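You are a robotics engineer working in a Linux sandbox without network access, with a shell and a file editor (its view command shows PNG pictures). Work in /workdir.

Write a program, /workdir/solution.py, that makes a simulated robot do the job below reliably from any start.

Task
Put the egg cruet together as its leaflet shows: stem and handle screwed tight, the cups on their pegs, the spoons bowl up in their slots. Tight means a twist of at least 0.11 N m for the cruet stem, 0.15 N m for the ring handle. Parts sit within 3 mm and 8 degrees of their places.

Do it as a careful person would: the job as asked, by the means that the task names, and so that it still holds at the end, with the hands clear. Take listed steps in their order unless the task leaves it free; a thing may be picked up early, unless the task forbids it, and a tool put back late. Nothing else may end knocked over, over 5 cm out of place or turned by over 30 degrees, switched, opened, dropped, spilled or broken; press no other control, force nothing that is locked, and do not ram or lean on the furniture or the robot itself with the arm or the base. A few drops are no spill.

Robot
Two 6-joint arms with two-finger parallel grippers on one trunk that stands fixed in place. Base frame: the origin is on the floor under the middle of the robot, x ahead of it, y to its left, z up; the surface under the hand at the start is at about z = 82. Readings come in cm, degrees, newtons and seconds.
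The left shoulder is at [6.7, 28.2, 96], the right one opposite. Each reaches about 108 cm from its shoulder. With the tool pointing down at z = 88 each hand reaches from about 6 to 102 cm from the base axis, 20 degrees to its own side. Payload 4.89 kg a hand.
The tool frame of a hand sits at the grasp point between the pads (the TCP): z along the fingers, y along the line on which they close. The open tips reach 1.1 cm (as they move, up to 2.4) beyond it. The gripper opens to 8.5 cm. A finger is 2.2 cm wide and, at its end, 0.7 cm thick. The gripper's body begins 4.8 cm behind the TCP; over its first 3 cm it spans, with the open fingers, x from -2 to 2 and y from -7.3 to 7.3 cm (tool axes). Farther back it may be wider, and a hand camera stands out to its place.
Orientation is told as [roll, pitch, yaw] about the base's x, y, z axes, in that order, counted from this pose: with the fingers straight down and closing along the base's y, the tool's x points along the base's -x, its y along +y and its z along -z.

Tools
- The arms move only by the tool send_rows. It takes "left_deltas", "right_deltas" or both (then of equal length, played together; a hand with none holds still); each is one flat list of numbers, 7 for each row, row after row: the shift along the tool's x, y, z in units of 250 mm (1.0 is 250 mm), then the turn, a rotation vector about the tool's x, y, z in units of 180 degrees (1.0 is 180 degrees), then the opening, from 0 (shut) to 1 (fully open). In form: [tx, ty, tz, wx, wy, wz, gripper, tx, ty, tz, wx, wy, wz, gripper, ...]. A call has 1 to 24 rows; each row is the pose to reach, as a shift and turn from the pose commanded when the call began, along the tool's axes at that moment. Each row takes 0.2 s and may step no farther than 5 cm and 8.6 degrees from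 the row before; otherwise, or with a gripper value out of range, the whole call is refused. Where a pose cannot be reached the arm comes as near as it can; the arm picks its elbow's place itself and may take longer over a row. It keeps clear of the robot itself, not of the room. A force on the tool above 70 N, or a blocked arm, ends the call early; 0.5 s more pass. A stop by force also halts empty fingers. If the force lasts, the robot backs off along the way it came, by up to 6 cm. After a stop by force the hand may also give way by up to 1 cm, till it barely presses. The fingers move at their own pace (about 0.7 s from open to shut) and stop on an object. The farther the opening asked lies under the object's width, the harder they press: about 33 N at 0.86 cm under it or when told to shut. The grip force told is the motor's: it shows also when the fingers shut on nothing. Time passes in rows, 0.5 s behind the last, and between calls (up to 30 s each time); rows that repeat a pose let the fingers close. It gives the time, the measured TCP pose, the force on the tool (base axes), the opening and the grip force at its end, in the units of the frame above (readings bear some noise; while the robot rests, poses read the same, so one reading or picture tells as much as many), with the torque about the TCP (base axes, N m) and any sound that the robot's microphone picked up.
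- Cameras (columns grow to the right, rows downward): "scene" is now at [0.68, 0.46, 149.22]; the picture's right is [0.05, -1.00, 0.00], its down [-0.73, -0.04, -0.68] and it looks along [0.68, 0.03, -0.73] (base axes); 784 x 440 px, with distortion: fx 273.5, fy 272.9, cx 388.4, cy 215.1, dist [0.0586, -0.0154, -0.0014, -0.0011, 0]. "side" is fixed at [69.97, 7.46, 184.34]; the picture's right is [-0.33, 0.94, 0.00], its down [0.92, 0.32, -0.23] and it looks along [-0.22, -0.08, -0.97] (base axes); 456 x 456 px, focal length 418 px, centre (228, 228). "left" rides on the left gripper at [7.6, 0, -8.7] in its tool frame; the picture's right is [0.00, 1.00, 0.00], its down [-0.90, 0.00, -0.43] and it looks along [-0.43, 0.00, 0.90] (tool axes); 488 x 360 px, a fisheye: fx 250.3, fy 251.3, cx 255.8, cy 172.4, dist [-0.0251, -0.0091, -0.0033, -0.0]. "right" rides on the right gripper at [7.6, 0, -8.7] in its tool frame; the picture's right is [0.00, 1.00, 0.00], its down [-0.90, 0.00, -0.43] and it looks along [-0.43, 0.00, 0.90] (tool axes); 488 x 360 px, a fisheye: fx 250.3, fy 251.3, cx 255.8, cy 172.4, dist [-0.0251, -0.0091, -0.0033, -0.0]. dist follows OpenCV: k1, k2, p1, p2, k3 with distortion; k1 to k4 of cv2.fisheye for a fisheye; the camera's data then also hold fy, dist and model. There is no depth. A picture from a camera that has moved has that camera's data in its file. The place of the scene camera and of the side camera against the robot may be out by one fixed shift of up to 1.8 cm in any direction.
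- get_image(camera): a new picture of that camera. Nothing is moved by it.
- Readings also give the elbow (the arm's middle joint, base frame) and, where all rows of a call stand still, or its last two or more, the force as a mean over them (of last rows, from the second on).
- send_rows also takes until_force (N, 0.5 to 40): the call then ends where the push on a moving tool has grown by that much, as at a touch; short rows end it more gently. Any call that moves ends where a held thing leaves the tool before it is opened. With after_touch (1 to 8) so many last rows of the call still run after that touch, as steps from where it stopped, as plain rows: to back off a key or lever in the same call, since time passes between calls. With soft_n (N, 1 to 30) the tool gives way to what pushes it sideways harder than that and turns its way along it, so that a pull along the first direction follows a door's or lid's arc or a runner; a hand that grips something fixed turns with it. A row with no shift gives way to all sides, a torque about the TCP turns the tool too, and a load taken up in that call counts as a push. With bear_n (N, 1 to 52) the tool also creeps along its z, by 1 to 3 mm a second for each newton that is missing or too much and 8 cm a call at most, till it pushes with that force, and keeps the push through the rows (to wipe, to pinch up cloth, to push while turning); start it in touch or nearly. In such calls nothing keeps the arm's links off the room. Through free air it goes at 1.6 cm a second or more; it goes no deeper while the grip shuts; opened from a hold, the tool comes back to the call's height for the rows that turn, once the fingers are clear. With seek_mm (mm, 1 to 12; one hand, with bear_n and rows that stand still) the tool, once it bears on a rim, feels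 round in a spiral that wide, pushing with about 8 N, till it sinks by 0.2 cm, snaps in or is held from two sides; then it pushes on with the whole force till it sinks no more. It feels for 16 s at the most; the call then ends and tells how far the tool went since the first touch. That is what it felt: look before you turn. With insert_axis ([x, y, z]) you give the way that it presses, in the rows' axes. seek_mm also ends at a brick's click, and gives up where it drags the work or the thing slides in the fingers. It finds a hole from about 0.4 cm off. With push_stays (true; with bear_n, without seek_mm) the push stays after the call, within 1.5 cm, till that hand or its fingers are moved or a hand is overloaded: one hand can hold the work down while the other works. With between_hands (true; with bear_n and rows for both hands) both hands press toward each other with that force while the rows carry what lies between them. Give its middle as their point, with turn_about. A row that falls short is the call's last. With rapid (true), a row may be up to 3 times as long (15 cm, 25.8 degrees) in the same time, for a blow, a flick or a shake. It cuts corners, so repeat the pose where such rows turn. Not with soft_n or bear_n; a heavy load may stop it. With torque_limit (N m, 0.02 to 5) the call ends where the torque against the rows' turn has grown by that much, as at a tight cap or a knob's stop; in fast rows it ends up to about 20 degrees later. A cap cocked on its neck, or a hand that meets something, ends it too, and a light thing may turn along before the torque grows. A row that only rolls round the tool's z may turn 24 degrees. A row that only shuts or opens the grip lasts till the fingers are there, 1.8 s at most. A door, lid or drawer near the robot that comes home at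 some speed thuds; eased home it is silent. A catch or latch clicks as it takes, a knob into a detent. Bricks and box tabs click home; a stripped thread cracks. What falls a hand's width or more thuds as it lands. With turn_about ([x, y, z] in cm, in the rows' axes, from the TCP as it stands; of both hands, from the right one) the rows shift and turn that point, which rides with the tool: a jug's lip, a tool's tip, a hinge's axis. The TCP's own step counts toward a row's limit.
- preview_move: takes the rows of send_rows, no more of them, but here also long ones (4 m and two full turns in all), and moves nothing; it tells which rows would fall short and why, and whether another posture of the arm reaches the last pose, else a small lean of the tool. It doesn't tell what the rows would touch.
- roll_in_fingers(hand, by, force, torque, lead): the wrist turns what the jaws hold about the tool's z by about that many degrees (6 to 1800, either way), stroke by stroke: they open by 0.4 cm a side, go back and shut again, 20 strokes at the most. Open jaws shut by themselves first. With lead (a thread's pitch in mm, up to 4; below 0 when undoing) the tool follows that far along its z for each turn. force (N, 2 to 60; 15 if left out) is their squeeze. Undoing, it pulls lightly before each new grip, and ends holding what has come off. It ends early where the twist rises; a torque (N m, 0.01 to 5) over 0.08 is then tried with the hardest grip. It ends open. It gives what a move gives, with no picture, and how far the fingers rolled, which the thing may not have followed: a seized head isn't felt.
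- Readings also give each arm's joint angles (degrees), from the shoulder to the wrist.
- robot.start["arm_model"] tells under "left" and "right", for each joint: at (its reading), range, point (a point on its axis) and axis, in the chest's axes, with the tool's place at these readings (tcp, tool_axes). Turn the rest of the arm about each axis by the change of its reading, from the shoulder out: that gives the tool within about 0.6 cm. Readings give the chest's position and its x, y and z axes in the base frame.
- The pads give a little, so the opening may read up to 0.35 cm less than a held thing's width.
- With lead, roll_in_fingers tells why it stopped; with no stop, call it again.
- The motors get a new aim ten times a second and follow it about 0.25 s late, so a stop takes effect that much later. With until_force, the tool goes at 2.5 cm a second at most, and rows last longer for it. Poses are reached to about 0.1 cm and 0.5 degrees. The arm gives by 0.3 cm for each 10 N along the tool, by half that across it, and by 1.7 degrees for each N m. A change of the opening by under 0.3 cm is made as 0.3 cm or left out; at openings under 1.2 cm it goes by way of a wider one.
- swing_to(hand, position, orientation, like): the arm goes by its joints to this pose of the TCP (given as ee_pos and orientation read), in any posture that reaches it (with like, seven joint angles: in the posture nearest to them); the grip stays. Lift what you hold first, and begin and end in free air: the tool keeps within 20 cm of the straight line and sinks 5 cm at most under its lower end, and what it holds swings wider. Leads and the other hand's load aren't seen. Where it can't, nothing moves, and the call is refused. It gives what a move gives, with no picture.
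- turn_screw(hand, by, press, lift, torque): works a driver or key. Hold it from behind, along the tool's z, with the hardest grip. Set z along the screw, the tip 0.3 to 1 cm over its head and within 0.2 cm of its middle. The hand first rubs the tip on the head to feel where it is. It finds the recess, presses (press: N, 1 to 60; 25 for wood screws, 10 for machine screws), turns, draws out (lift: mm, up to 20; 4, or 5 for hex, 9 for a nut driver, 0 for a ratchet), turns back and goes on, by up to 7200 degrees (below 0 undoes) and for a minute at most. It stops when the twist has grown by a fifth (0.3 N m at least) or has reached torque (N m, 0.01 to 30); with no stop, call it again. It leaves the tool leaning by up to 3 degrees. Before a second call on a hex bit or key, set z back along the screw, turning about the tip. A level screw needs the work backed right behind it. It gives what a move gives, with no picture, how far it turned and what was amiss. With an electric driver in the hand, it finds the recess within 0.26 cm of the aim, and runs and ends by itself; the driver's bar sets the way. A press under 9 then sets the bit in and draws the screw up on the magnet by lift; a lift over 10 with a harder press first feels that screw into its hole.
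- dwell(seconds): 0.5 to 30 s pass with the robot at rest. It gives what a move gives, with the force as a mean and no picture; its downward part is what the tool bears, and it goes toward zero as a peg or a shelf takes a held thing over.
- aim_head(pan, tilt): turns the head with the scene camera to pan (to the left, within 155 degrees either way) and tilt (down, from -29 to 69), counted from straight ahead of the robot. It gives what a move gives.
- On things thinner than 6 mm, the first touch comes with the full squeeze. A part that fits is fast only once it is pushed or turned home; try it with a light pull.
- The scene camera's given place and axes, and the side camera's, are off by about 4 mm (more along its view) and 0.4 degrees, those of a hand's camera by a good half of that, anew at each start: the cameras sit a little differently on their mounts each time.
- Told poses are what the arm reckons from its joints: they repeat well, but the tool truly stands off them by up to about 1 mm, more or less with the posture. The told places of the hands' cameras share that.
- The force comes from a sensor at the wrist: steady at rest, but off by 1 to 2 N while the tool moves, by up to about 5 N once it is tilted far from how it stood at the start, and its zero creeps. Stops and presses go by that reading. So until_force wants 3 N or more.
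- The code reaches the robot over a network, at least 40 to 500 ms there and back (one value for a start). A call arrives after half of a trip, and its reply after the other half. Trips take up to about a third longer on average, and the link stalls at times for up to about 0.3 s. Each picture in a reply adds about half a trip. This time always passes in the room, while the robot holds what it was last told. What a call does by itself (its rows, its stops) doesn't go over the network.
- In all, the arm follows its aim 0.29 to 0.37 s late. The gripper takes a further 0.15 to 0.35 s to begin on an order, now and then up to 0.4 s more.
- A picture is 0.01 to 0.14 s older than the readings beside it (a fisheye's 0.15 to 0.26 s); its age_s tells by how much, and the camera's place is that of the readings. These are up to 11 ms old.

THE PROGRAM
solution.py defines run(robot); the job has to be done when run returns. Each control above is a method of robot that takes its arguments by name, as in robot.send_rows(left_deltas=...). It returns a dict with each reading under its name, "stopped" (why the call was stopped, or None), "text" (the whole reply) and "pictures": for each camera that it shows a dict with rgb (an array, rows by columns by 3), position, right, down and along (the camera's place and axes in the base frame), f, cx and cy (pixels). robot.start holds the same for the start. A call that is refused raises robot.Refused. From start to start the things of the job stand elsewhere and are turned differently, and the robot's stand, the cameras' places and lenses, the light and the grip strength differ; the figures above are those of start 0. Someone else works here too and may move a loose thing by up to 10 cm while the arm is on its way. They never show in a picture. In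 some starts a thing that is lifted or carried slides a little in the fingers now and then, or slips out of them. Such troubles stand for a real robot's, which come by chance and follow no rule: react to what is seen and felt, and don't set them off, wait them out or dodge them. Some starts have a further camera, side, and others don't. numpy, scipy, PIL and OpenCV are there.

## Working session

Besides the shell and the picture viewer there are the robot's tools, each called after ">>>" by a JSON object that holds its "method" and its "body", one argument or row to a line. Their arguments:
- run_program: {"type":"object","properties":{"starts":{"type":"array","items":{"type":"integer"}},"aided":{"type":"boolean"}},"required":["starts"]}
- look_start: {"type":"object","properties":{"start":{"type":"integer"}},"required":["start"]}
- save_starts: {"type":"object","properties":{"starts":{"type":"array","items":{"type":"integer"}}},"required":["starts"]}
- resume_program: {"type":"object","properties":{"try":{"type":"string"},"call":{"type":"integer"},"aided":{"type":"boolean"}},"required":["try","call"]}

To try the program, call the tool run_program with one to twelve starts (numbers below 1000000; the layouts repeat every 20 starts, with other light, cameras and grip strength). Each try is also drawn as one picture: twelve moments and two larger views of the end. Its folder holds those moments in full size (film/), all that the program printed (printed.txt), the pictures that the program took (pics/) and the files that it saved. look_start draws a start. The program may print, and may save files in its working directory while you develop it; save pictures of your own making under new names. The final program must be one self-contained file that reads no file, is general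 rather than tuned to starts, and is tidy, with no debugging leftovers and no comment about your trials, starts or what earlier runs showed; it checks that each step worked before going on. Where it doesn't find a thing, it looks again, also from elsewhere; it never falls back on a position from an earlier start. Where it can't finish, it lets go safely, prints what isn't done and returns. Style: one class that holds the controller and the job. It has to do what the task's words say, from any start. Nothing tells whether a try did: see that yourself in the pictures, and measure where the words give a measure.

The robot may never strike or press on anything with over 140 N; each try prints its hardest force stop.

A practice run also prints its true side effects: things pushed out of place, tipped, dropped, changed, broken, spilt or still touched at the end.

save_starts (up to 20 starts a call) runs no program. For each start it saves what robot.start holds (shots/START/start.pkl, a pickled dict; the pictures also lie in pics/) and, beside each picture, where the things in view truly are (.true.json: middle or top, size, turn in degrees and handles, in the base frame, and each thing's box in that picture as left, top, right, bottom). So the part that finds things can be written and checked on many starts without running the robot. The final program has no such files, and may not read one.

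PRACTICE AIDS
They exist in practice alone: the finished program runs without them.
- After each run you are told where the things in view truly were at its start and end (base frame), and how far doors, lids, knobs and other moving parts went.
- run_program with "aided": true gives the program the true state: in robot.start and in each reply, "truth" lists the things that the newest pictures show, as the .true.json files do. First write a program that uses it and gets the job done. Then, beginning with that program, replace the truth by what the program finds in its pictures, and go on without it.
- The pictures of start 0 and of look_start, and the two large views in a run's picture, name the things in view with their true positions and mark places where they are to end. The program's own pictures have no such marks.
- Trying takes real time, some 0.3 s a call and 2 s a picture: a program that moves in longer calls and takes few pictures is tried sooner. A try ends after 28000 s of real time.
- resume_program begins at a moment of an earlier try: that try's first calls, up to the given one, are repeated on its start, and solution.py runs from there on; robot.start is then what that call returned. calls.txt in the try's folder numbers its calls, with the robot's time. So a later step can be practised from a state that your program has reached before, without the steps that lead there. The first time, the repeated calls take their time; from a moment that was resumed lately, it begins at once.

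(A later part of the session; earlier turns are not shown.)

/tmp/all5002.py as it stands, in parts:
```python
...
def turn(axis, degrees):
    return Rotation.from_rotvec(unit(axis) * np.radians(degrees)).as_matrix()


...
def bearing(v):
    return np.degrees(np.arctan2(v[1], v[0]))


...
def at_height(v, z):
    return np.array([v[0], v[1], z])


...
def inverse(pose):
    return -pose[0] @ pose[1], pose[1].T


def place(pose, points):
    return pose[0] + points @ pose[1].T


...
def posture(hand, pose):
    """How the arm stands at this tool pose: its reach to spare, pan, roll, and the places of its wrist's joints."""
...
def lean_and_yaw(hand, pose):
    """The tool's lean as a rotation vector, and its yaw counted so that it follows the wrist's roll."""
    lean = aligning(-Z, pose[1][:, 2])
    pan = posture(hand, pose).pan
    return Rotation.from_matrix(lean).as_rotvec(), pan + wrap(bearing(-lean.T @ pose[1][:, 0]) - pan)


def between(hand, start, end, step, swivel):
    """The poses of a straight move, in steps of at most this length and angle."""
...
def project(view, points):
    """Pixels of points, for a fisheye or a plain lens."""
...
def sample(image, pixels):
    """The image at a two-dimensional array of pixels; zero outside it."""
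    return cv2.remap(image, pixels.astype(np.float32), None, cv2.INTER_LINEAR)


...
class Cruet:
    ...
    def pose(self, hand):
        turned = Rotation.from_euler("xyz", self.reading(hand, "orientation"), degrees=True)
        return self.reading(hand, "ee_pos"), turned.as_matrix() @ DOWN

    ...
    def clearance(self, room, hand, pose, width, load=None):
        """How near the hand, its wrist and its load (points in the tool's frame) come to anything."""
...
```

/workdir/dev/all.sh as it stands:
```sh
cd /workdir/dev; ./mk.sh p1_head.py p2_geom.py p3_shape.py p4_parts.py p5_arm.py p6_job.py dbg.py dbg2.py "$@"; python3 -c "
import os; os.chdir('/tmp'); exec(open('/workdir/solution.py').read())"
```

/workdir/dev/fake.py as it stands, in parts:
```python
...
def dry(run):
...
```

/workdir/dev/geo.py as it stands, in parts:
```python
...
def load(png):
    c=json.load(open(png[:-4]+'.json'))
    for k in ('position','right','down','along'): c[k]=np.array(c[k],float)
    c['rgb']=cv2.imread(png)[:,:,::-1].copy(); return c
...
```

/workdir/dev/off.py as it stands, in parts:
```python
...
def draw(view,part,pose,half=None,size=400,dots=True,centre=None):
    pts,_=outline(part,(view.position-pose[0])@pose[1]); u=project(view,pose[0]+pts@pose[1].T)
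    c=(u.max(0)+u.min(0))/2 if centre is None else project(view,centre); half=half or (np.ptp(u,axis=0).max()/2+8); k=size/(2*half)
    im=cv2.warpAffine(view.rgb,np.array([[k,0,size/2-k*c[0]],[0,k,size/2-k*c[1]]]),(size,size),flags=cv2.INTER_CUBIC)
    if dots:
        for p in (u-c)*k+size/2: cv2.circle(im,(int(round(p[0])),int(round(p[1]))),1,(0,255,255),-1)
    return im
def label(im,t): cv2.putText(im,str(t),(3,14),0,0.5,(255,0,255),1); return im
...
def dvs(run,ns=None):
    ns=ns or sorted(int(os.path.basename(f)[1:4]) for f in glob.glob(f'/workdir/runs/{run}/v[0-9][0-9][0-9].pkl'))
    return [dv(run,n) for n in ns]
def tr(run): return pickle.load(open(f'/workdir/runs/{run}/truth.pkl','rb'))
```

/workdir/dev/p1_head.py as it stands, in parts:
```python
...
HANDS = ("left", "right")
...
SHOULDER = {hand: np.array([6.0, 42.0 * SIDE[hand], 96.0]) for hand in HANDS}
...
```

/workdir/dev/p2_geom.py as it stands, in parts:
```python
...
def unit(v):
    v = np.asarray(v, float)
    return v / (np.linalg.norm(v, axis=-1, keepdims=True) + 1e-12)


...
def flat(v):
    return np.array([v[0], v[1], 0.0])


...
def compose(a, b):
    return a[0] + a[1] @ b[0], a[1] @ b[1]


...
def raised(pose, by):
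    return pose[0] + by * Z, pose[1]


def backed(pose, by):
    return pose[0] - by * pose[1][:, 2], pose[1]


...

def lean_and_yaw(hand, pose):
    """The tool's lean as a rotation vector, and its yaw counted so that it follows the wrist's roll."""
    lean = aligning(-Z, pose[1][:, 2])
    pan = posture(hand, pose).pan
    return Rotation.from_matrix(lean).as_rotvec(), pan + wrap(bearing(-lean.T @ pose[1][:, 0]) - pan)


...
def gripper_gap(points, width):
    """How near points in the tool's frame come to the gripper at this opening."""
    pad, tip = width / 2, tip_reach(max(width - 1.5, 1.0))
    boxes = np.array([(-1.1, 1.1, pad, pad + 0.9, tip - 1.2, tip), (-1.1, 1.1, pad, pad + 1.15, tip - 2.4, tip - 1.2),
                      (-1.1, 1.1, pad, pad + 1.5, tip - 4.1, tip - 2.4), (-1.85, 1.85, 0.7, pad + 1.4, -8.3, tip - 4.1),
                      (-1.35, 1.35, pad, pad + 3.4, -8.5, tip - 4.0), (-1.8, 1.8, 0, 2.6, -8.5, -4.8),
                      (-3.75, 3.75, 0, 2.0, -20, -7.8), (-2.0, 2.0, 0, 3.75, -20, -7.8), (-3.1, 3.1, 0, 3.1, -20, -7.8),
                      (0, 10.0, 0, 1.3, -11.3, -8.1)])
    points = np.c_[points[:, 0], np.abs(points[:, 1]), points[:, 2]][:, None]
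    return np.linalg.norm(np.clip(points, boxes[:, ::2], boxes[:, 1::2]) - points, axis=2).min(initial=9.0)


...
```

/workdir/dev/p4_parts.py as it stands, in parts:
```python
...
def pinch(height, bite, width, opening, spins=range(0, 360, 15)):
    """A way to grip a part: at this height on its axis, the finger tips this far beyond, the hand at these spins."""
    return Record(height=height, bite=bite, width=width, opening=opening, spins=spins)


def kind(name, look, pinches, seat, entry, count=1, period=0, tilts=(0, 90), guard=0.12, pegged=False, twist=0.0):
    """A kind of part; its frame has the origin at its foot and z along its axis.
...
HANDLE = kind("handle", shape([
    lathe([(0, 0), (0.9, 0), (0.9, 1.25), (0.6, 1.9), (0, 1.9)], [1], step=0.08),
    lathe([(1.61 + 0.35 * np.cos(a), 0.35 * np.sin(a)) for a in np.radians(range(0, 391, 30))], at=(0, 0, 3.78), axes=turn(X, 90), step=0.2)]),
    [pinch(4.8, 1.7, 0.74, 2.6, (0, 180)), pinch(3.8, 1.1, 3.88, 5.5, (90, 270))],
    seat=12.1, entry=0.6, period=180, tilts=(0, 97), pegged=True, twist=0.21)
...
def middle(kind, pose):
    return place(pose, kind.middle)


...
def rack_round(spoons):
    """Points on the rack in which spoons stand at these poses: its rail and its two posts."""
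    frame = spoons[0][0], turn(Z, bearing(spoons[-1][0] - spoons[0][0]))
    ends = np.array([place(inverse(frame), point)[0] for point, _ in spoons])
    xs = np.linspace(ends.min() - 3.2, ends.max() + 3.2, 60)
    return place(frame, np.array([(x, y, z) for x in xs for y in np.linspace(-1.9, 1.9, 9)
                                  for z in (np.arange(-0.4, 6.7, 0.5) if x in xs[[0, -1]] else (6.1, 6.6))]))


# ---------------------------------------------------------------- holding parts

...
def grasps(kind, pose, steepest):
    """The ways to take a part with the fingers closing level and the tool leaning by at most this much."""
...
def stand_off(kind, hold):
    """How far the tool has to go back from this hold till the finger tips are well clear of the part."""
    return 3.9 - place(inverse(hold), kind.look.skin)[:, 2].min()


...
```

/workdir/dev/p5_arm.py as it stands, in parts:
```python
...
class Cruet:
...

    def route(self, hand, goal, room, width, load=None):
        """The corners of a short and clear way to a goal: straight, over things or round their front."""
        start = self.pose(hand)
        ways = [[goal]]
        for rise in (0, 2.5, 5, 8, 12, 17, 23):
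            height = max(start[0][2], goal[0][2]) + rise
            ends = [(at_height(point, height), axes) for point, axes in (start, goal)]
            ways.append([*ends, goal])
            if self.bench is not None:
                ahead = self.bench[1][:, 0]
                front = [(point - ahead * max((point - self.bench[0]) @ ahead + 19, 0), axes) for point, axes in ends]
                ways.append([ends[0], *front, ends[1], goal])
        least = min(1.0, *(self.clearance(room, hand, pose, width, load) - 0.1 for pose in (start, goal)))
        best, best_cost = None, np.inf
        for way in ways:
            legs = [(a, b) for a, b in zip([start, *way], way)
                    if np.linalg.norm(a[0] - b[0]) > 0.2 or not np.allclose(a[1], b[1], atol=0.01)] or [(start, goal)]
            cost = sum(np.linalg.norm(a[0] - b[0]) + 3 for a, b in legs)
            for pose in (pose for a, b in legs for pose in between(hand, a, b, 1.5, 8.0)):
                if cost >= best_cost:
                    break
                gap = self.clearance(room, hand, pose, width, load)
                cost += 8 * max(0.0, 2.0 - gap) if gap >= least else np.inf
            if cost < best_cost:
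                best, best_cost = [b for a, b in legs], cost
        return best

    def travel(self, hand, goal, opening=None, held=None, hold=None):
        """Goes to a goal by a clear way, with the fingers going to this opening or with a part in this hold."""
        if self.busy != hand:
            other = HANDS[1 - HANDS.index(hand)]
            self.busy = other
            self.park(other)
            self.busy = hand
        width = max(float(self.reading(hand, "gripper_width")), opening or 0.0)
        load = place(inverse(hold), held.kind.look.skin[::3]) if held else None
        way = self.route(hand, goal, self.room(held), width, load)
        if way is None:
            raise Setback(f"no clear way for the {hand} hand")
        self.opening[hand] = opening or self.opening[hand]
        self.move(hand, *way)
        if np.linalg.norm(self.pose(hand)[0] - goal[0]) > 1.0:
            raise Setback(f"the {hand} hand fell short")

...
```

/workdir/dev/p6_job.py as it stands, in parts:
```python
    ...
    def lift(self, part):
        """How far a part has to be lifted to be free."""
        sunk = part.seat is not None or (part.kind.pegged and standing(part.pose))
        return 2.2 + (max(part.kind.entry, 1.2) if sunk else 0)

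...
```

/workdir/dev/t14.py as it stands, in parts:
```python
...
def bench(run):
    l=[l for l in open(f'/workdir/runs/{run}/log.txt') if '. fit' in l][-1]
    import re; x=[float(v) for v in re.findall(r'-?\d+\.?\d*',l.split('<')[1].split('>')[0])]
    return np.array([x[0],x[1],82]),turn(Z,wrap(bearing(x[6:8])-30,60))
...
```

```bash
cd /workdir/dev; cat > t23.py <<'EOF'
from fake import *
import traceback
route0=Cruet.route
def route(s,hand,goal,room,width,load=None):
    w=route0(s,hand,goal,room,width,load)
    if w is None:
        st=s.pose(hand)
        print('NOWAY',hand,'called from',[f.name for f in traceback.extract_stack()[-5:-1]])
        for n,p in (('start',st),('goal',goal)):
            a=posture(hand,p); print(n,p[0],'z',p[1][:,2]*10,'spare %.1f roll %.0f pan %.0f'%(a.spare,a.roll,a.pan),'yaw %.0f'%lean_and_yaw(hand,p)[1],'clr %.2f'%s.clearance(room,hand,p,width,load), 'bench',place(inverse(s.bench),p[0]))
        for rise in (0,5,12):
            h=max(st[0][2],goal[0][2])+rise; way=[st,(at_height(st[0],h),st[1]),(at_height(goal[0],h),goal[1]),goal]
            print(rise,[np.array([s.clearance(room,hand,p,width,load) for p in between(hand,a,b,3,16)]) for a,b in zip(way,way[1:])])
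    return w
Cruet.route=route
for r in sys.argv[1:]: dry('016_start'+r)
EOF
(python3 t23.py 65 66 > /tmp/a.txt & python3 t23.py 71 78 > /tmp/b.txt; wait); cat /tmp/a.txt /tmp/b.txt | cut -c1-420
```

```text
NOWAY right called from ['carry', 'carry', 'lower', 'travel']
start [58.2 23.9 88. ] z [ 3.4  0.  -9.4] spare 12.2 roll -45 pan 47 yaw 0 clr 0.73 bench [-1. 31.  6.]
goal [ 60.3  -7.1 101.2] z [ 3.4  0.2 -9.4] spare 29.1 roll -19 pan 23 yaw 3 clr 2.25 bench [-0.5 -0.  19.2]
0 [array([0.3, 0.7, 2.1, 9. , 9. ]), array([9. , 9. , 9. , 9. , 9. , 9. , 9. , 9. , 9. , 2.6, 2.3]), array([2.3])]
5 [array([0.3, 0.7, 2.1, 9. , 9. , 9. , 9. ]), array([9., 9., 9., 9., 9., 9., 9., 9., 9., 9., 9.]), array([9. , 2.3])]
12 [array([0.3, 1. , 2.3, 9. , 9. , 9. , 9. , 9. , 9. ]), array([9., 9., 9., 9., 9., 9., 9., 9., 9., 9., 9.]), array([9. , 9. , 9. , 2.3])]
016_start65 robot 207s cpu 11s stem l 0/0 c2.2 | screw l | cup r 0/0 c2.2 | cup r 0/0 c1.8 | cup r 0/0 c2.4 | cup r 0/0 c1.9 | cup r 0/0 c1.9 | cup r 0/0 c4.2 | plate r 10/10 c3.2 | collar r 20/20 c7.4 | !!no clear way for the right hand
NOWAY left called from ['carry', 'carry', 'lower', 'travel']
start [61.2 23.3 87.5] z [ 6.8  4.7 -5.6] spare 42.3 roll -139 pan -22 yaw -145 clr 1.32 bench [-2.9 30.4  5.5]
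goal [43.1 -6.  88.9] z [ 4.5 -4.6 -7.7] spare 45.8 roll -6 pan -38 yaw -45 clr 1.30 bench [-21.2   1.3   6.9]
0 [array([0.8]), array([1.7, 3.1, 2.8, 2.4, 2.1, 1.7, 1.4, 1.2, 1.1, 1. , 1.1, 1.3]), array([1.3])]
5 [array([0.3, 0.1, 1.6]), array([2.1, 8.1, 7.8, 7.4, 7.1, 6.7, 6.4, 6.2, 6.1, 6. , 6.1, 6.3]), array([3.8, 1.3])]
12 [array([0.1, 0.8, 1.6, 9. , 9. ]), array([9., 9., 9., 9., 9., 9., 9., 9., 9., 9., 9., 9.]), array([9. , 7.3, 4.3, 1.3])]
016_start66 robot 255s cpu 10s stem l 0/0 c2.3 | screw l | cup r 0/0 c2.3 | cup r 0/0 c1.9 | cup r 0/0 c1.9 | cup r 0/0 c2.0 | cup r 0/0 c2.0 | cup* r 33/50 c10.5 | cup r 0/0 c4.2 | plate r 10/10 c3.3 | collar r 0/0 c4.1 | handle* l 56/40 c16.1 | !!no clear way for the left hand
NOWAY left called from ['carry', 'take', 'approach', 'travel']
start [ 42.  60. 112.] z [  0.   0. -10.] spare 32.7 roll -46 pan 46 yaw 0 clr 9.00 bench [-16.   68.1  30. ]
goal [ 71.4 -24.3  91.5] z [ 3.6  0.1 -9.3] spare 3.4 roll -140 pan -41 yaw -179 clr 2.56 bench [  9.4 -17.6   9.5]
0 [array([9.]), array([ 9.,  9.,  9.,  9.,  9.,  9.,  9.,  9.,  9.,  9.,  9.,  9.,  9.,  9.,  9.,  9.,  9.,  9.,  9.,  9.,  9.,  9.,  9.,  9.,  9.,  9.,  9.,  9., -1., -1.]), array([-1. , -1. , -1. ,  9. ,  9. ,  3.6,  2.6])]
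5 [array([9., 9.]), array([ 9.,  9.,  9.,  9.,  9.,  9.,  9.,  9.,  9.,  9.,  9.,  9.,  9.,  9.,  9.,  9.,  9.,  9.,  9.,  9.,  9.,  9.,  9.,  9.,  9.,  9.,  9., -1., -1., -1.]), array([-1. , -1. , -1. , -1. , -1. ,  9. ,  9. ,  3.6,  2.6])]
12 [array([9., 9., 9., 9.]), array([ 9.,  9.,  9.,  9.,  9.,  9.,  9.,  9.,  9.,  9.,  9.,  9.,  9.,  9.,  9.,  9.,  9.,  9.,  9.,  9.,  9.,  9.,  9.,  9.,  9., -1., -1., -1., -1., -1.]), array([-1. , -1. , -1. , -1. , -1. , -1. , -1. ,  9. ,  9. ,  3.6,  2.6])]
016_start71 robot 142s cpu 6s stem l 0/0 c2.2 | screw l | cup r 0/0 c2.2 | cup r 0/0 c1.9 | cup r 0/0 c1.9 | cup r 0/0 c1.9 | cup* l 21/70 c18.1 | !!no clear way for the left hand
NOWAY right called from ['carry', 'carry', 'lower', 'travel']
start [54.2  4.4 88.2] z [ 1.7  0.1 -9.8] spare 27.3 roll -29 pan 34 yaw 5 clr 2.25 bench [-4.8 20.9  6.2]
goal [ 57.8 -16.8 101.4] z [ 1.5  0.8 -9.8] spare 31.6 roll 16 pan 11 yaw 28 clr 2.25 bench [-0.3 -0.2 19.4]
0 [array([1.6, 0.7, 2.5, 9. , 9. ]), array([9. , 9. , 9. , 9. , 9. , 2.3, 2.3, 2.3]), array([2.3])]
5 [array([1.6, 0.7, 2.5, 9. , 9. , 9. , 9. ]), array([9., 9., 9., 9., 9., 9., 9., 9.]), array([9. , 2.3])]
12 [array([1.5, 0.9, 2.5, 9. , 9. , 9. , 9. , 9. , 9. ]), array([9., 9., 9., 9., 9., 9., 9., 9.]), array([9. , 9. , 9. , 2.3])]
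016_start78 robot 199s cpu 9s stem r 0/0 c2.1 | screw r | cup r 0/0 c1.5 | cup r 10/10 c2.7 | cup r 0/0 c1.6 | cup r 0/0 c1.9 | cup r 0/0 c1.8 | cup* r 42/40 c9.8 | cup r 0/0 c3.9 | plate r 10/10 c3.0 | !!no clear way for the right hand
```

```bash
cd /workdir/dev; python3 - <<'EOF'
s=open('p5_arm.py').read()
a=s.index('    def route(self'); b=s.index('    def travel(self')
s=s[:a]+'''    def ways(self, hand, start, goal):
        """Ways between two poses, as their corners: straight, over things or round their front."""
        yield [start, goal]
        for out, into in ((0, 0), (7, 0), (0, 7), (7, 7)):
            ends = backed(start, out), backed(goal, into)
            for rise in (0, 2.5, 5, 8, 12, 17, 23):
                height = max(point[2] for point, _ in ends) + rise
                tops = [within_reach(hand, (at_height(point, height), axes)) for point, axes in ends]
                yield [start, ends[0], *tops, ends[1], goal]
                if self.bench is not None:
                    ahead = self.bench[1][:, 0]
                    front = [(point - ahead * max((point - self.bench[0]) @ ahead + 19, 0), axes) for point, axes in tops]
                    yield [start, ends[0], tops[0], *front, tops[1], ends[1], goal]

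    def route(self, hand, goal, room, width, load=None):
        """The corners of a short and clear way to a goal, or None."""
        start = self.pose(hand)
        least = min(1.0, *(self.clearance(room, hand, pose, width, load) - 0.1 for pose in (start, goal)))
        best, best_cost, gaps = None, np.inf, {}
        for way in self.ways(hand, start, goal):
            legs = [(a, b) for a, b in zip(way, way[1:])
                    if np.linalg.norm(a[0] - b[0]) > 0.2 or not np.allclose(a[1], b[1], atol=0.01)] or [(start, goal)]
            cost = sum(np.linalg.norm(a[0] - b[0]) + 3 for a, b in legs)
            for pose in (pose for a, b in legs for pose in between(hand, a, b, 1.5, 8.0)):
                if cost >= best_cost:
                    break
                key = np.round(np.r_[pose[0], 30 * pose[1].ravel()], 1).tobytes()
                if key not in gaps:
                    gaps[key] = self.clearance(room, hand, pose, width, load)
                gap = gaps[key]
                cost += 8 * max(0.0, 2.0 - gap) + 150 * max(0.0, least - gap) if gap >= min(least, 0.25) else np.inf
            if cost < best_cost:
                best, best_cost = [b for a, b in legs], cost
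        return best

'''+s[b:]
open('p5_arm.py','w').write(s)
s=open('p2_geom.py').read()
s=s.replace('''def lean_and_yaw(hand, pose):''','''def within_reach(hand, pose):
    """The pose, drawn level toward the shoulder where it lies at the end of the arm's reach or beyond."""
    return pose[0] + unit(flat(SHOULDER[hand] - pose[0])) * 1.3 * max(0.0, 1.5 - posture(hand, pose).spare), pose[1]


def lean_and_yaw(hand, pose):''')
open('p2_geom.py','w').write(s)
EOF
cat > t24.py <<'EOF'
from fake import *
forget0=Cruet.forget
def forget(s,part):
    print('FORGET',part.kind.name,place(inverse(s.bench),part.pose[0]),'axis',part.pose[1][:,2]*10,'x',part.pose[1][:,0]*10)
    for p in s.parts:
        if p is not part and p.seat is None: print('  ',p.kind.name,place(inverse(s.bench),p.pose[0]),p.pose[1][:,2]*10)
    room=s.room(part); out=[]
    for g in grasps(part.kind,part.pose,65):
        for h in HANDS:
            P=compose(part.pose,g.hold); back=stand_off(part.kind,g.hold)
            c=[s.clearance(room,h,q,g.pinch.opening) for q in (P,backed(P,back/2),backed(P,back),raised(P,s.lift(part)))]
            out.append((min(c),h,g.pinch.width,g.spin,g.lean,round(g.slant),np.array(c)*10,round(posture(h,P).spare,1)))
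    out.sort(key=lambda o:-o[0]); 
    for o in out[:8]: print(o[1:])
    import matplotlib
    forget0(s,part)
def forget2(s,part):
    try: forget(s,part)
    except ImportError: forget0(s,part)
Cruet.forget=forget2
for r in sys.argv[1:]: dry('016_start'+r)
EOF
(python3 t24.py 67 75 > /tmp/a.txt & python3 t24.py 73 > /tmp/b.txt; wait); cat /tmp/a.txt /tmp/b.txt | cut -c1-420
```

```text
FORGET collar [-4.2 28.3  0.8] axis [ 0.  0. 10.] x [10.  0.  0.]
   spoon [ 1.7 24.2  1.5] [ 0.  0. 10.]
   spoon [ 1.4 28.2  1.5] [ 0.  0. 10.]
   spoon [ 1.9 20.2  1.5] [ 0.  0. 10.]
   spoon [ 2.3 16.2  1.3] [ 0.  0. 10.]
   spoon [ 1.2 32.2  1.4] [ 0.  0. 10.]
   spoon [ 1.  36.2  1.4] [ 0.  0. 10.]
   handle [-4.2 35.2  2. ] [-0.8 -9.9 -1.1]
('left', 2.04, 240, -50, 50, array([ 0.3, 13.7, 16.4,  4.1]), np.float64(23.9))
('right', 2.04, 240, -50, 50, array([ 0.3, 13.7, 16.4,  4.1]), np.float64(17.5))
('left', 2.04, 60, 40, 40, array([ 0.1,  7.6, 10.6,  0.5]), np.float64(23.8))
('right', 2.04, 60, 40, 40, array([ 0.1,  7.6, 10.6,  0.5]), np.float64(15.5))
('left', 2.04, 240, -40, 40, array([ 0.1,  7.6, 10.6,  0.5]), np.float64(23.8))
('right', 2.04, 240, -40, 40, array([ 0.1,  7.6, 10.6,  0.5]), np.float64(15.5))
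('left', 2.04, 15, 0, 0, array([ 0. ,  5.2, 13.9, 13.8]), np.float64(21.3))
('left', 2.04, 225, 0, 0, array([0., 0., 0., 0.]), np.float64(21.3))
016_start67 robot 219s cpu 13s stem l 10/10 c3.2 | screw r | cup r 0/0 c2.3 | cup r 0/0 c2.2 | cup r 0/0 c2.3 | cup r 10/10 c4.7 | cup r 0/0 c2.4 | cup* r 33/50 c10.8 | cup r 0/0 c4.5 | plate r 10/10 c3.6 | !!no way to take the collar
FORGET spoon [ 2.8 33.   1.6] axis [ 0.  0. 10.] x [-0.2 10.   0. ]
   spoon [ 2.9 37.   1.5] [ 0.  0. 10.]
('left', 1.97, 270, -10, 10, array([ 4.7,  9. , 21.2, 90. ]), np.float64(7.3))
('left', 1.97, 270, 0, 0, array([ 4.7,  9. , 21.2, 90. ]), np.float64(12.0))
('left', 1.97, 270, 10, 10, array([ 4.7,  8.9, 21.1, 90. ]), np.float64(16.7))
('left', 1.97, 270, 20, 20, array([ 4.7,  8.8, 21. , 90. ]), np.float64(21.1))
('right', 1.97, 90, -60, 60, array([ 4.1,  8.2, 19.7, 90. ]), np.float64(2.6))
('left', 1.97, 270, 60, 60, array([ 4.1,  8.2, 19.7, 90. ]), np.float64(32.1))
('right', 1.97, 270, 60, 60, array([ 4.1,  8.2, 19.7, 90. ]), np.float64(2.6))
('left', 1.97, 270, 30, 30, array([ 3.8,  8.7, 20.8, 90. ]), np.float64(25.1))
016_start75 robot 422s cpu 12s stem l 10/10 c3.2 | screw r | cup r 0/0 c3.8 | cup r 0/0 c2.7 | cup r 0/0 c2.3 | cup r 0/0 c2.5 | cup r 0/0 c2.4 | cup* r 31/50 c10.7 | cup r 10/10 c5.1 | plate r 10/10 c3.8 | collar l 10/10 c4.9 | handle l 10/10 c3.2 | screw r | spoon l 10/10 c7.8 | spoon l 10/10 c8.1 | spoon r 30/30 c12.5 | spoon r 10/10 c9.0 | spoon l 10/10 c8.5 | !!no way to take the spoon
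FORGET handle [-2.1 37.5  2.1] axis [-3.  -9.4 -1.4] x [ 9.5 -3.   0.3]
   spoon [ 2.  21.2  1.5] [ 0.  0. 10.]
   spoon [ 2.1 17.2  1.5] [ 0.  0. 10.]
   spoon [ 1.7 29.2  1.5] [ 0.  0. 10.]
   spoon [ 1.9 25.2  1.5] [ 0.  0. 10.]
   spoon [ 1.6 33.2  1.5] [ 0.  0. 10.]
   spoon [ 1.5 37.2  1.5] [ 0.  0. 10.]
('left', 3.88, 90, -100, 2, array([0., 0., 0., 0.]), np.float64(29.0))
('left', 3.88, 270, 100, 2, array([0., 0., 0., 0.]), np.float64(29.0))
('left', 3.88, 90, -90, 8, array([0., 0., 0., 0.]), np.float64(29.1))
('right', 3.88, 90, -90, 8, array([0., 0., 0., 0.]), np.float64(5.5))
('left', 3.88, 270, 90, 8, array([0., 0., 0., 0.]), np.float64(29.1))
('right', 3.88, 270, 90, 8, array([0., 0., 0., 0.]), np.float64(5.5))
('left', 3.88, 90, -110, 12, array([0., 0., 0., 0.]), np.float64(28.5))
('left', 3.88, 270, 110, 12, array([0., 0., 0., 0.]), np.float64(28.5))
016_start73 robot 240s cpu 19s stem l 0/0 c2.5 | screw l | cup r 0/0 c2.9 | cup r 0/0 c2.0 | cup r 0/0 c3.2 | cup r 0/0 c2.1 | cup r 0/0 c2.0 | cup* r 32/50 c10.5 | cup r 0/0 c4.2 | plate r 10/10 c3.3 | collar r 0/0 c4.1 | !!no way to take the handle
```

```bash
cd /workdir/dev; cat > t25.py <<'EOF'
from off import *
D=pickle.load(open('close_true.pkl','rb'))
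ims=[]
for run,name,ns,t,true in D:
    if name!='handle': continue
    S=pickle.load(open(f'/workdir/runs/{run}/stock.pkl','rb')); B=S['bench']
    T=tr(run); 
    print(run,'handle',place(inverse(B),middle(HANDLE,true)),'axis',true[1][:,2]@B[1],'x',true[1][:,0]@B[1],[ (x['name'][:6],place(inverse(B),np.array(x['centre']))) for x in T if x['name'] in('gilt collar','cruet stem','slotted spoon plate')])
    V=dvs(run,ns); v=V[len(V)//2]
    ims.append(label(draw(v,HANDLE.look,true,half=95,size=330,dots=False),run[-2:]))
while len(ims)%4: ims.append(ims[0]*0)
cv2.imwrite('/workdir/v/a.png',np.vstack([np.hstack(ims[i:i+4]) for i in range(0,len(ims),4)])[...,::-1])
EOF
python3 t25.py
```

```text
016_start61 handle [-5.88 31.18  1.75] axis [-0.29 -0.95 -0.11] x [ 0.95 -0.3   0.03] [('slotte', array([-8.71, 18.24,  1.7 ])), ('gilt c', array([-3.24, 35.29,  1.6 ])), ('cruet ', array([-7.01, 37.99,  6.6 ]))]
016_start65 handle [-8.34 29.58  1.87] axis [ 0.84 -0.54  0.03] x [0.53 0.83 0.17] [('slotte', array([-5.78, 18.75,  1.7 ])), ('gilt c', array([-0.33, 30.98,  1.6 ])), ('cruet ', array([-6.47, 38.01,  6.6 ]))]
016_start66 handle [-1.28 31.55  1.58] axis [-0.82 -0.56 -0.11] x [ 0.56 -0.83  0.  ] [('slotte', array([-8.87, 19.3 ,  1.7 ])), ('gilt c', array([-7.56, 32.79,  1.6 ])), ('cruet ', array([-6.62, 37.98,  6.6 ]))]
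016_start67 handle [-4.5  32.33  1.7 ] axis [-0.1  -0.99 -0.11] x [ 0.99 -0.1   0.03] [('slotte', array([-6.59, 17.49,  1.7 ])), ('gilt c', array([-4.09, 28.25,  1.6 ])), ('cruet ', array([-8.44, 36.63,  6.6 ]))]
016_start68 handle [-7.11 29.73  1.87] axis [-0.1  -0.99 -0.  ] x [ 0.95 -0.1   0.29] [('slotte', array([-6.24, 19.21,  1.7 ])), ('gilt c', array([-5.59, 34.2 ,  1.6 ])), ('cruet ', array([-6.91, 38.36,  6.6 ]))]
016_start73 handle [-2.89 34.77  1.73] axis [-0.28 -0.95 -0.14] x [ 0.96 -0.28  0.03] [('slotte', array([-6.64, 18.73,  1.7 ])), ('gilt c', array([-6.76, 29.33,  1.6 ])), ('cruet ', array([-7.84, 37.91,  6.6 ]))]
016_start78 handle [-1.51 37.81  1.74] axis [-0.63 -0.77 -0.11] x [ 0.77 -0.64  0.02] [('slotte', array([-4.47, 20.85,  1.7 ])), ('gilt c', array([-1.15, 29.9 ,  1.6 ])), ('cruet ', array([-6.6 , 37.98,  6.6 ]))]
016_start83 handle [-5.4  32.11  1.79] axis [ 0.15 -0.98 -0.12] x [0.99 0.15 0.  ] [('slotte', array([-7.84, 17.99,  1.7 ])), ('gilt c', array([-2.8, 28.1,  1.6])), ('cruet ', array([-6.49, 37.96,  6.6 ]))]
```

View /workdir/v/a.png

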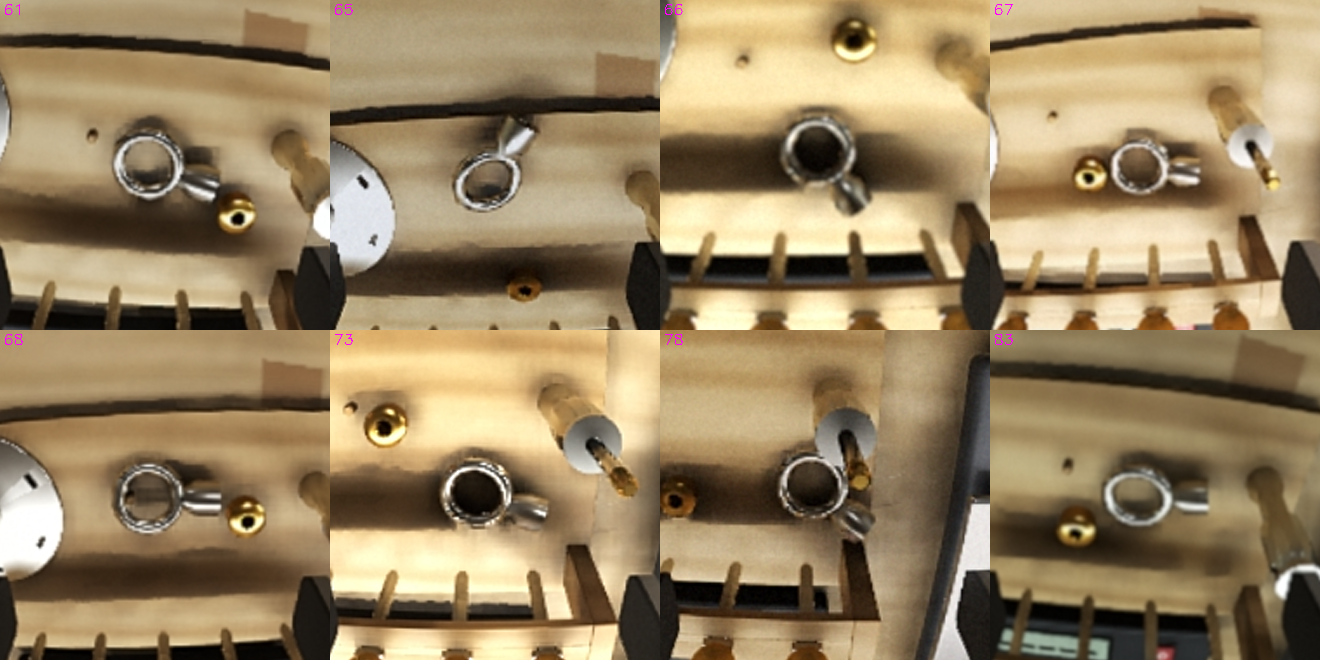

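```bash
cd /workdir/dev; python3 - <<'EOF'
from off import *
T=tr('016_start67'); S=pickle.load(open('/workdir/runs/016_start67/stock.pkl','rb')); B=S['bench']
for t in T:
    if t['name'] not in('egg spoon','plated egg cup'): print(t['name'],place(inverse(B),np.array(t['centre'])) if 'centre' in t else '',t.get('size'),t.get('yaw'))
# look at closed gripper from the side
import glob
print(sorted(glob.glob('/workdir/runs/013_start*/film/*'))[:14])
EOF
```

```text
slotted spoon plate [-6.59 17.49  1.7 ] [9.6, 9.5, 1.6] -85.0
gilt collar [-4.09 28.25  1.6 ] [2.1, 2.0, 1.4] -60.0
cruet stem [-8.44 36.63  6.6 ] [2.1, 2.1, 11.5] -85.0
ring handle [-4.52 32.26  1.6 ] [4.2, 1.9, 5.8] -4.0
['/workdir/runs/013_start5/film/00_0s.png', '/workdir/runs/013_start5/film/01_6s.png', '/workdir/runs/013_start5/film/02_12s.png', '/workdir/runs/013_start5/film/03_17s.png', '/workdir/runs/013_start5/film/04_23s.png', '/workdir/runs/013_start5/film/05_28s.png', '/workdir/runs/013_start5/film/06_34s.png', '/workdir/runs/013_start5/film/07_39s.png', '/workdir/runs/013_start5/film/08_45s.png', '/workdir/runs/013_start5/film/09_52s.png', '/workdir/runs/013_start5/film/10_58s.png', '/workdir/runs/013_start5/film/11_58s.png']
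```

```bash
cd /workdir/dev; cat > t26.py <<'EOF'
from off import *
run='016_start78'; S=pickle.load(open(f'/workdir/runs/{run}/stock.pkl','rb')); B=S['bench']
sp=sorted([p for n,p in S['parts'] if n=='spoon'],key=lambda p:p[0][1]); F=(np.mean([p[0] for p in sp],0),turn(Z,bearing(sp[-1][0]-sp[0][0])))
V=[v for v in dvs(run,list(range(9,15)))]
rows=[]
for z in (90.2,):
  for v in V:
    g=np.stack(np.broadcast_arrays(np.arange(-15,15,.05)[None],np.arange(4,-4,-.05)[:,None],z-F[0][2]),-1)
    im=sample(v.rgb,project(v,place(F,g))).copy()
    for y in (-2,-1,1,2): im[int((4-y)/.05),::12]=(0,255,255)
    for x in (-13,-12,12,13): im[::8,int((x+15)/.05)]=(0,255,255)
    rows.append(im)
cv2.imwrite('/workdir/v/a.png',np.vstack([np.hstack(rows[i:i+2]) for i in (0,2,4)])[...,::-1])
EOF
python3 t26.py
```

```text
(no output)
```

View /workdir/v/a.png

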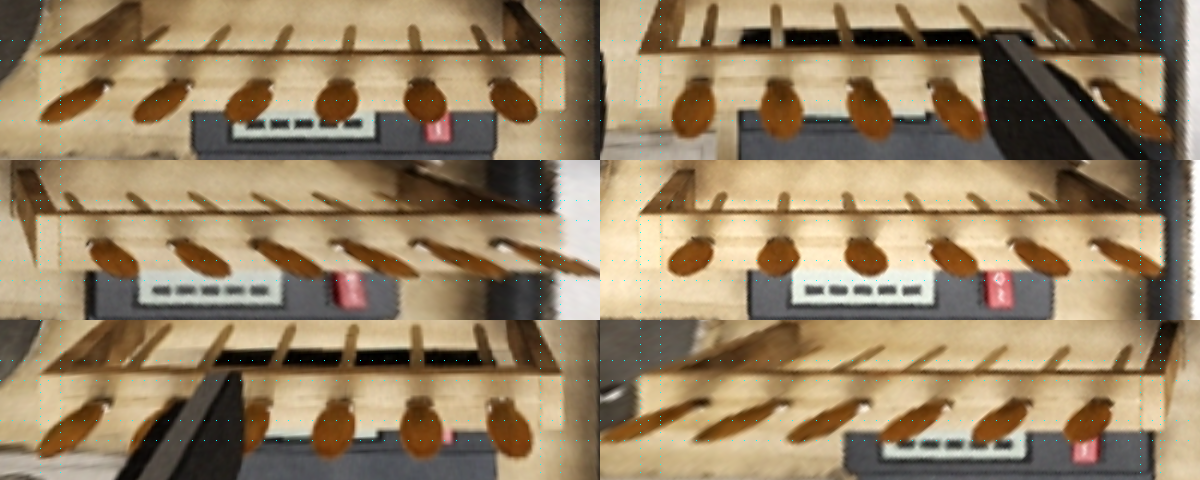

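```bash
cd /workdir/dev; python3 - <<'EOF'
s=open('p4_parts.py').read()
a=s.index('    xs = np.linspace(ends.min()'); b=s.index('# ---------------------------------------------------------------- holding')
s=s[:a]+'''    xs = np.linspace(ends.min() - 3.1, ends.max() + 3.1, 66)
    return place(frame, np.array([(x, y, z) for x in xs for y in np.linspace(-1.5, 1.5, 8)
                                  for z in (np.arange(-0.4, 6.7, 0.5) if x in xs[[0, 3, -4, -1]] else (6.2, 6.6))]))


'''+s[b:]
open('p4_parts.py','w').write(s)
s=open('p2_geom.py').read()
s=s.replace('''(-1.35, 1.35, pad, pad + 3.4, -8.5, tip - 4.0), (-1.8, 1.8, 0, 2.6, -8.5, -4.8),
''','''(-1.35, 1.35, pad, pad + 3.4, -8.5, tip - 4.0), (-1.35, 1.35, pad, pad / 2 + 5.0, -9.0, tip - 6.0),
                      (-1.35, 1.35, pad, pad / 3 + 6.1, -9.3, tip - 7.6), (-1.8, 1.8, 0, 2.6, -8.5, -4.8),
''')
open('p2_geom.py','w').write(s)
EOF
bash all.sh
```

```text
(no output)
```

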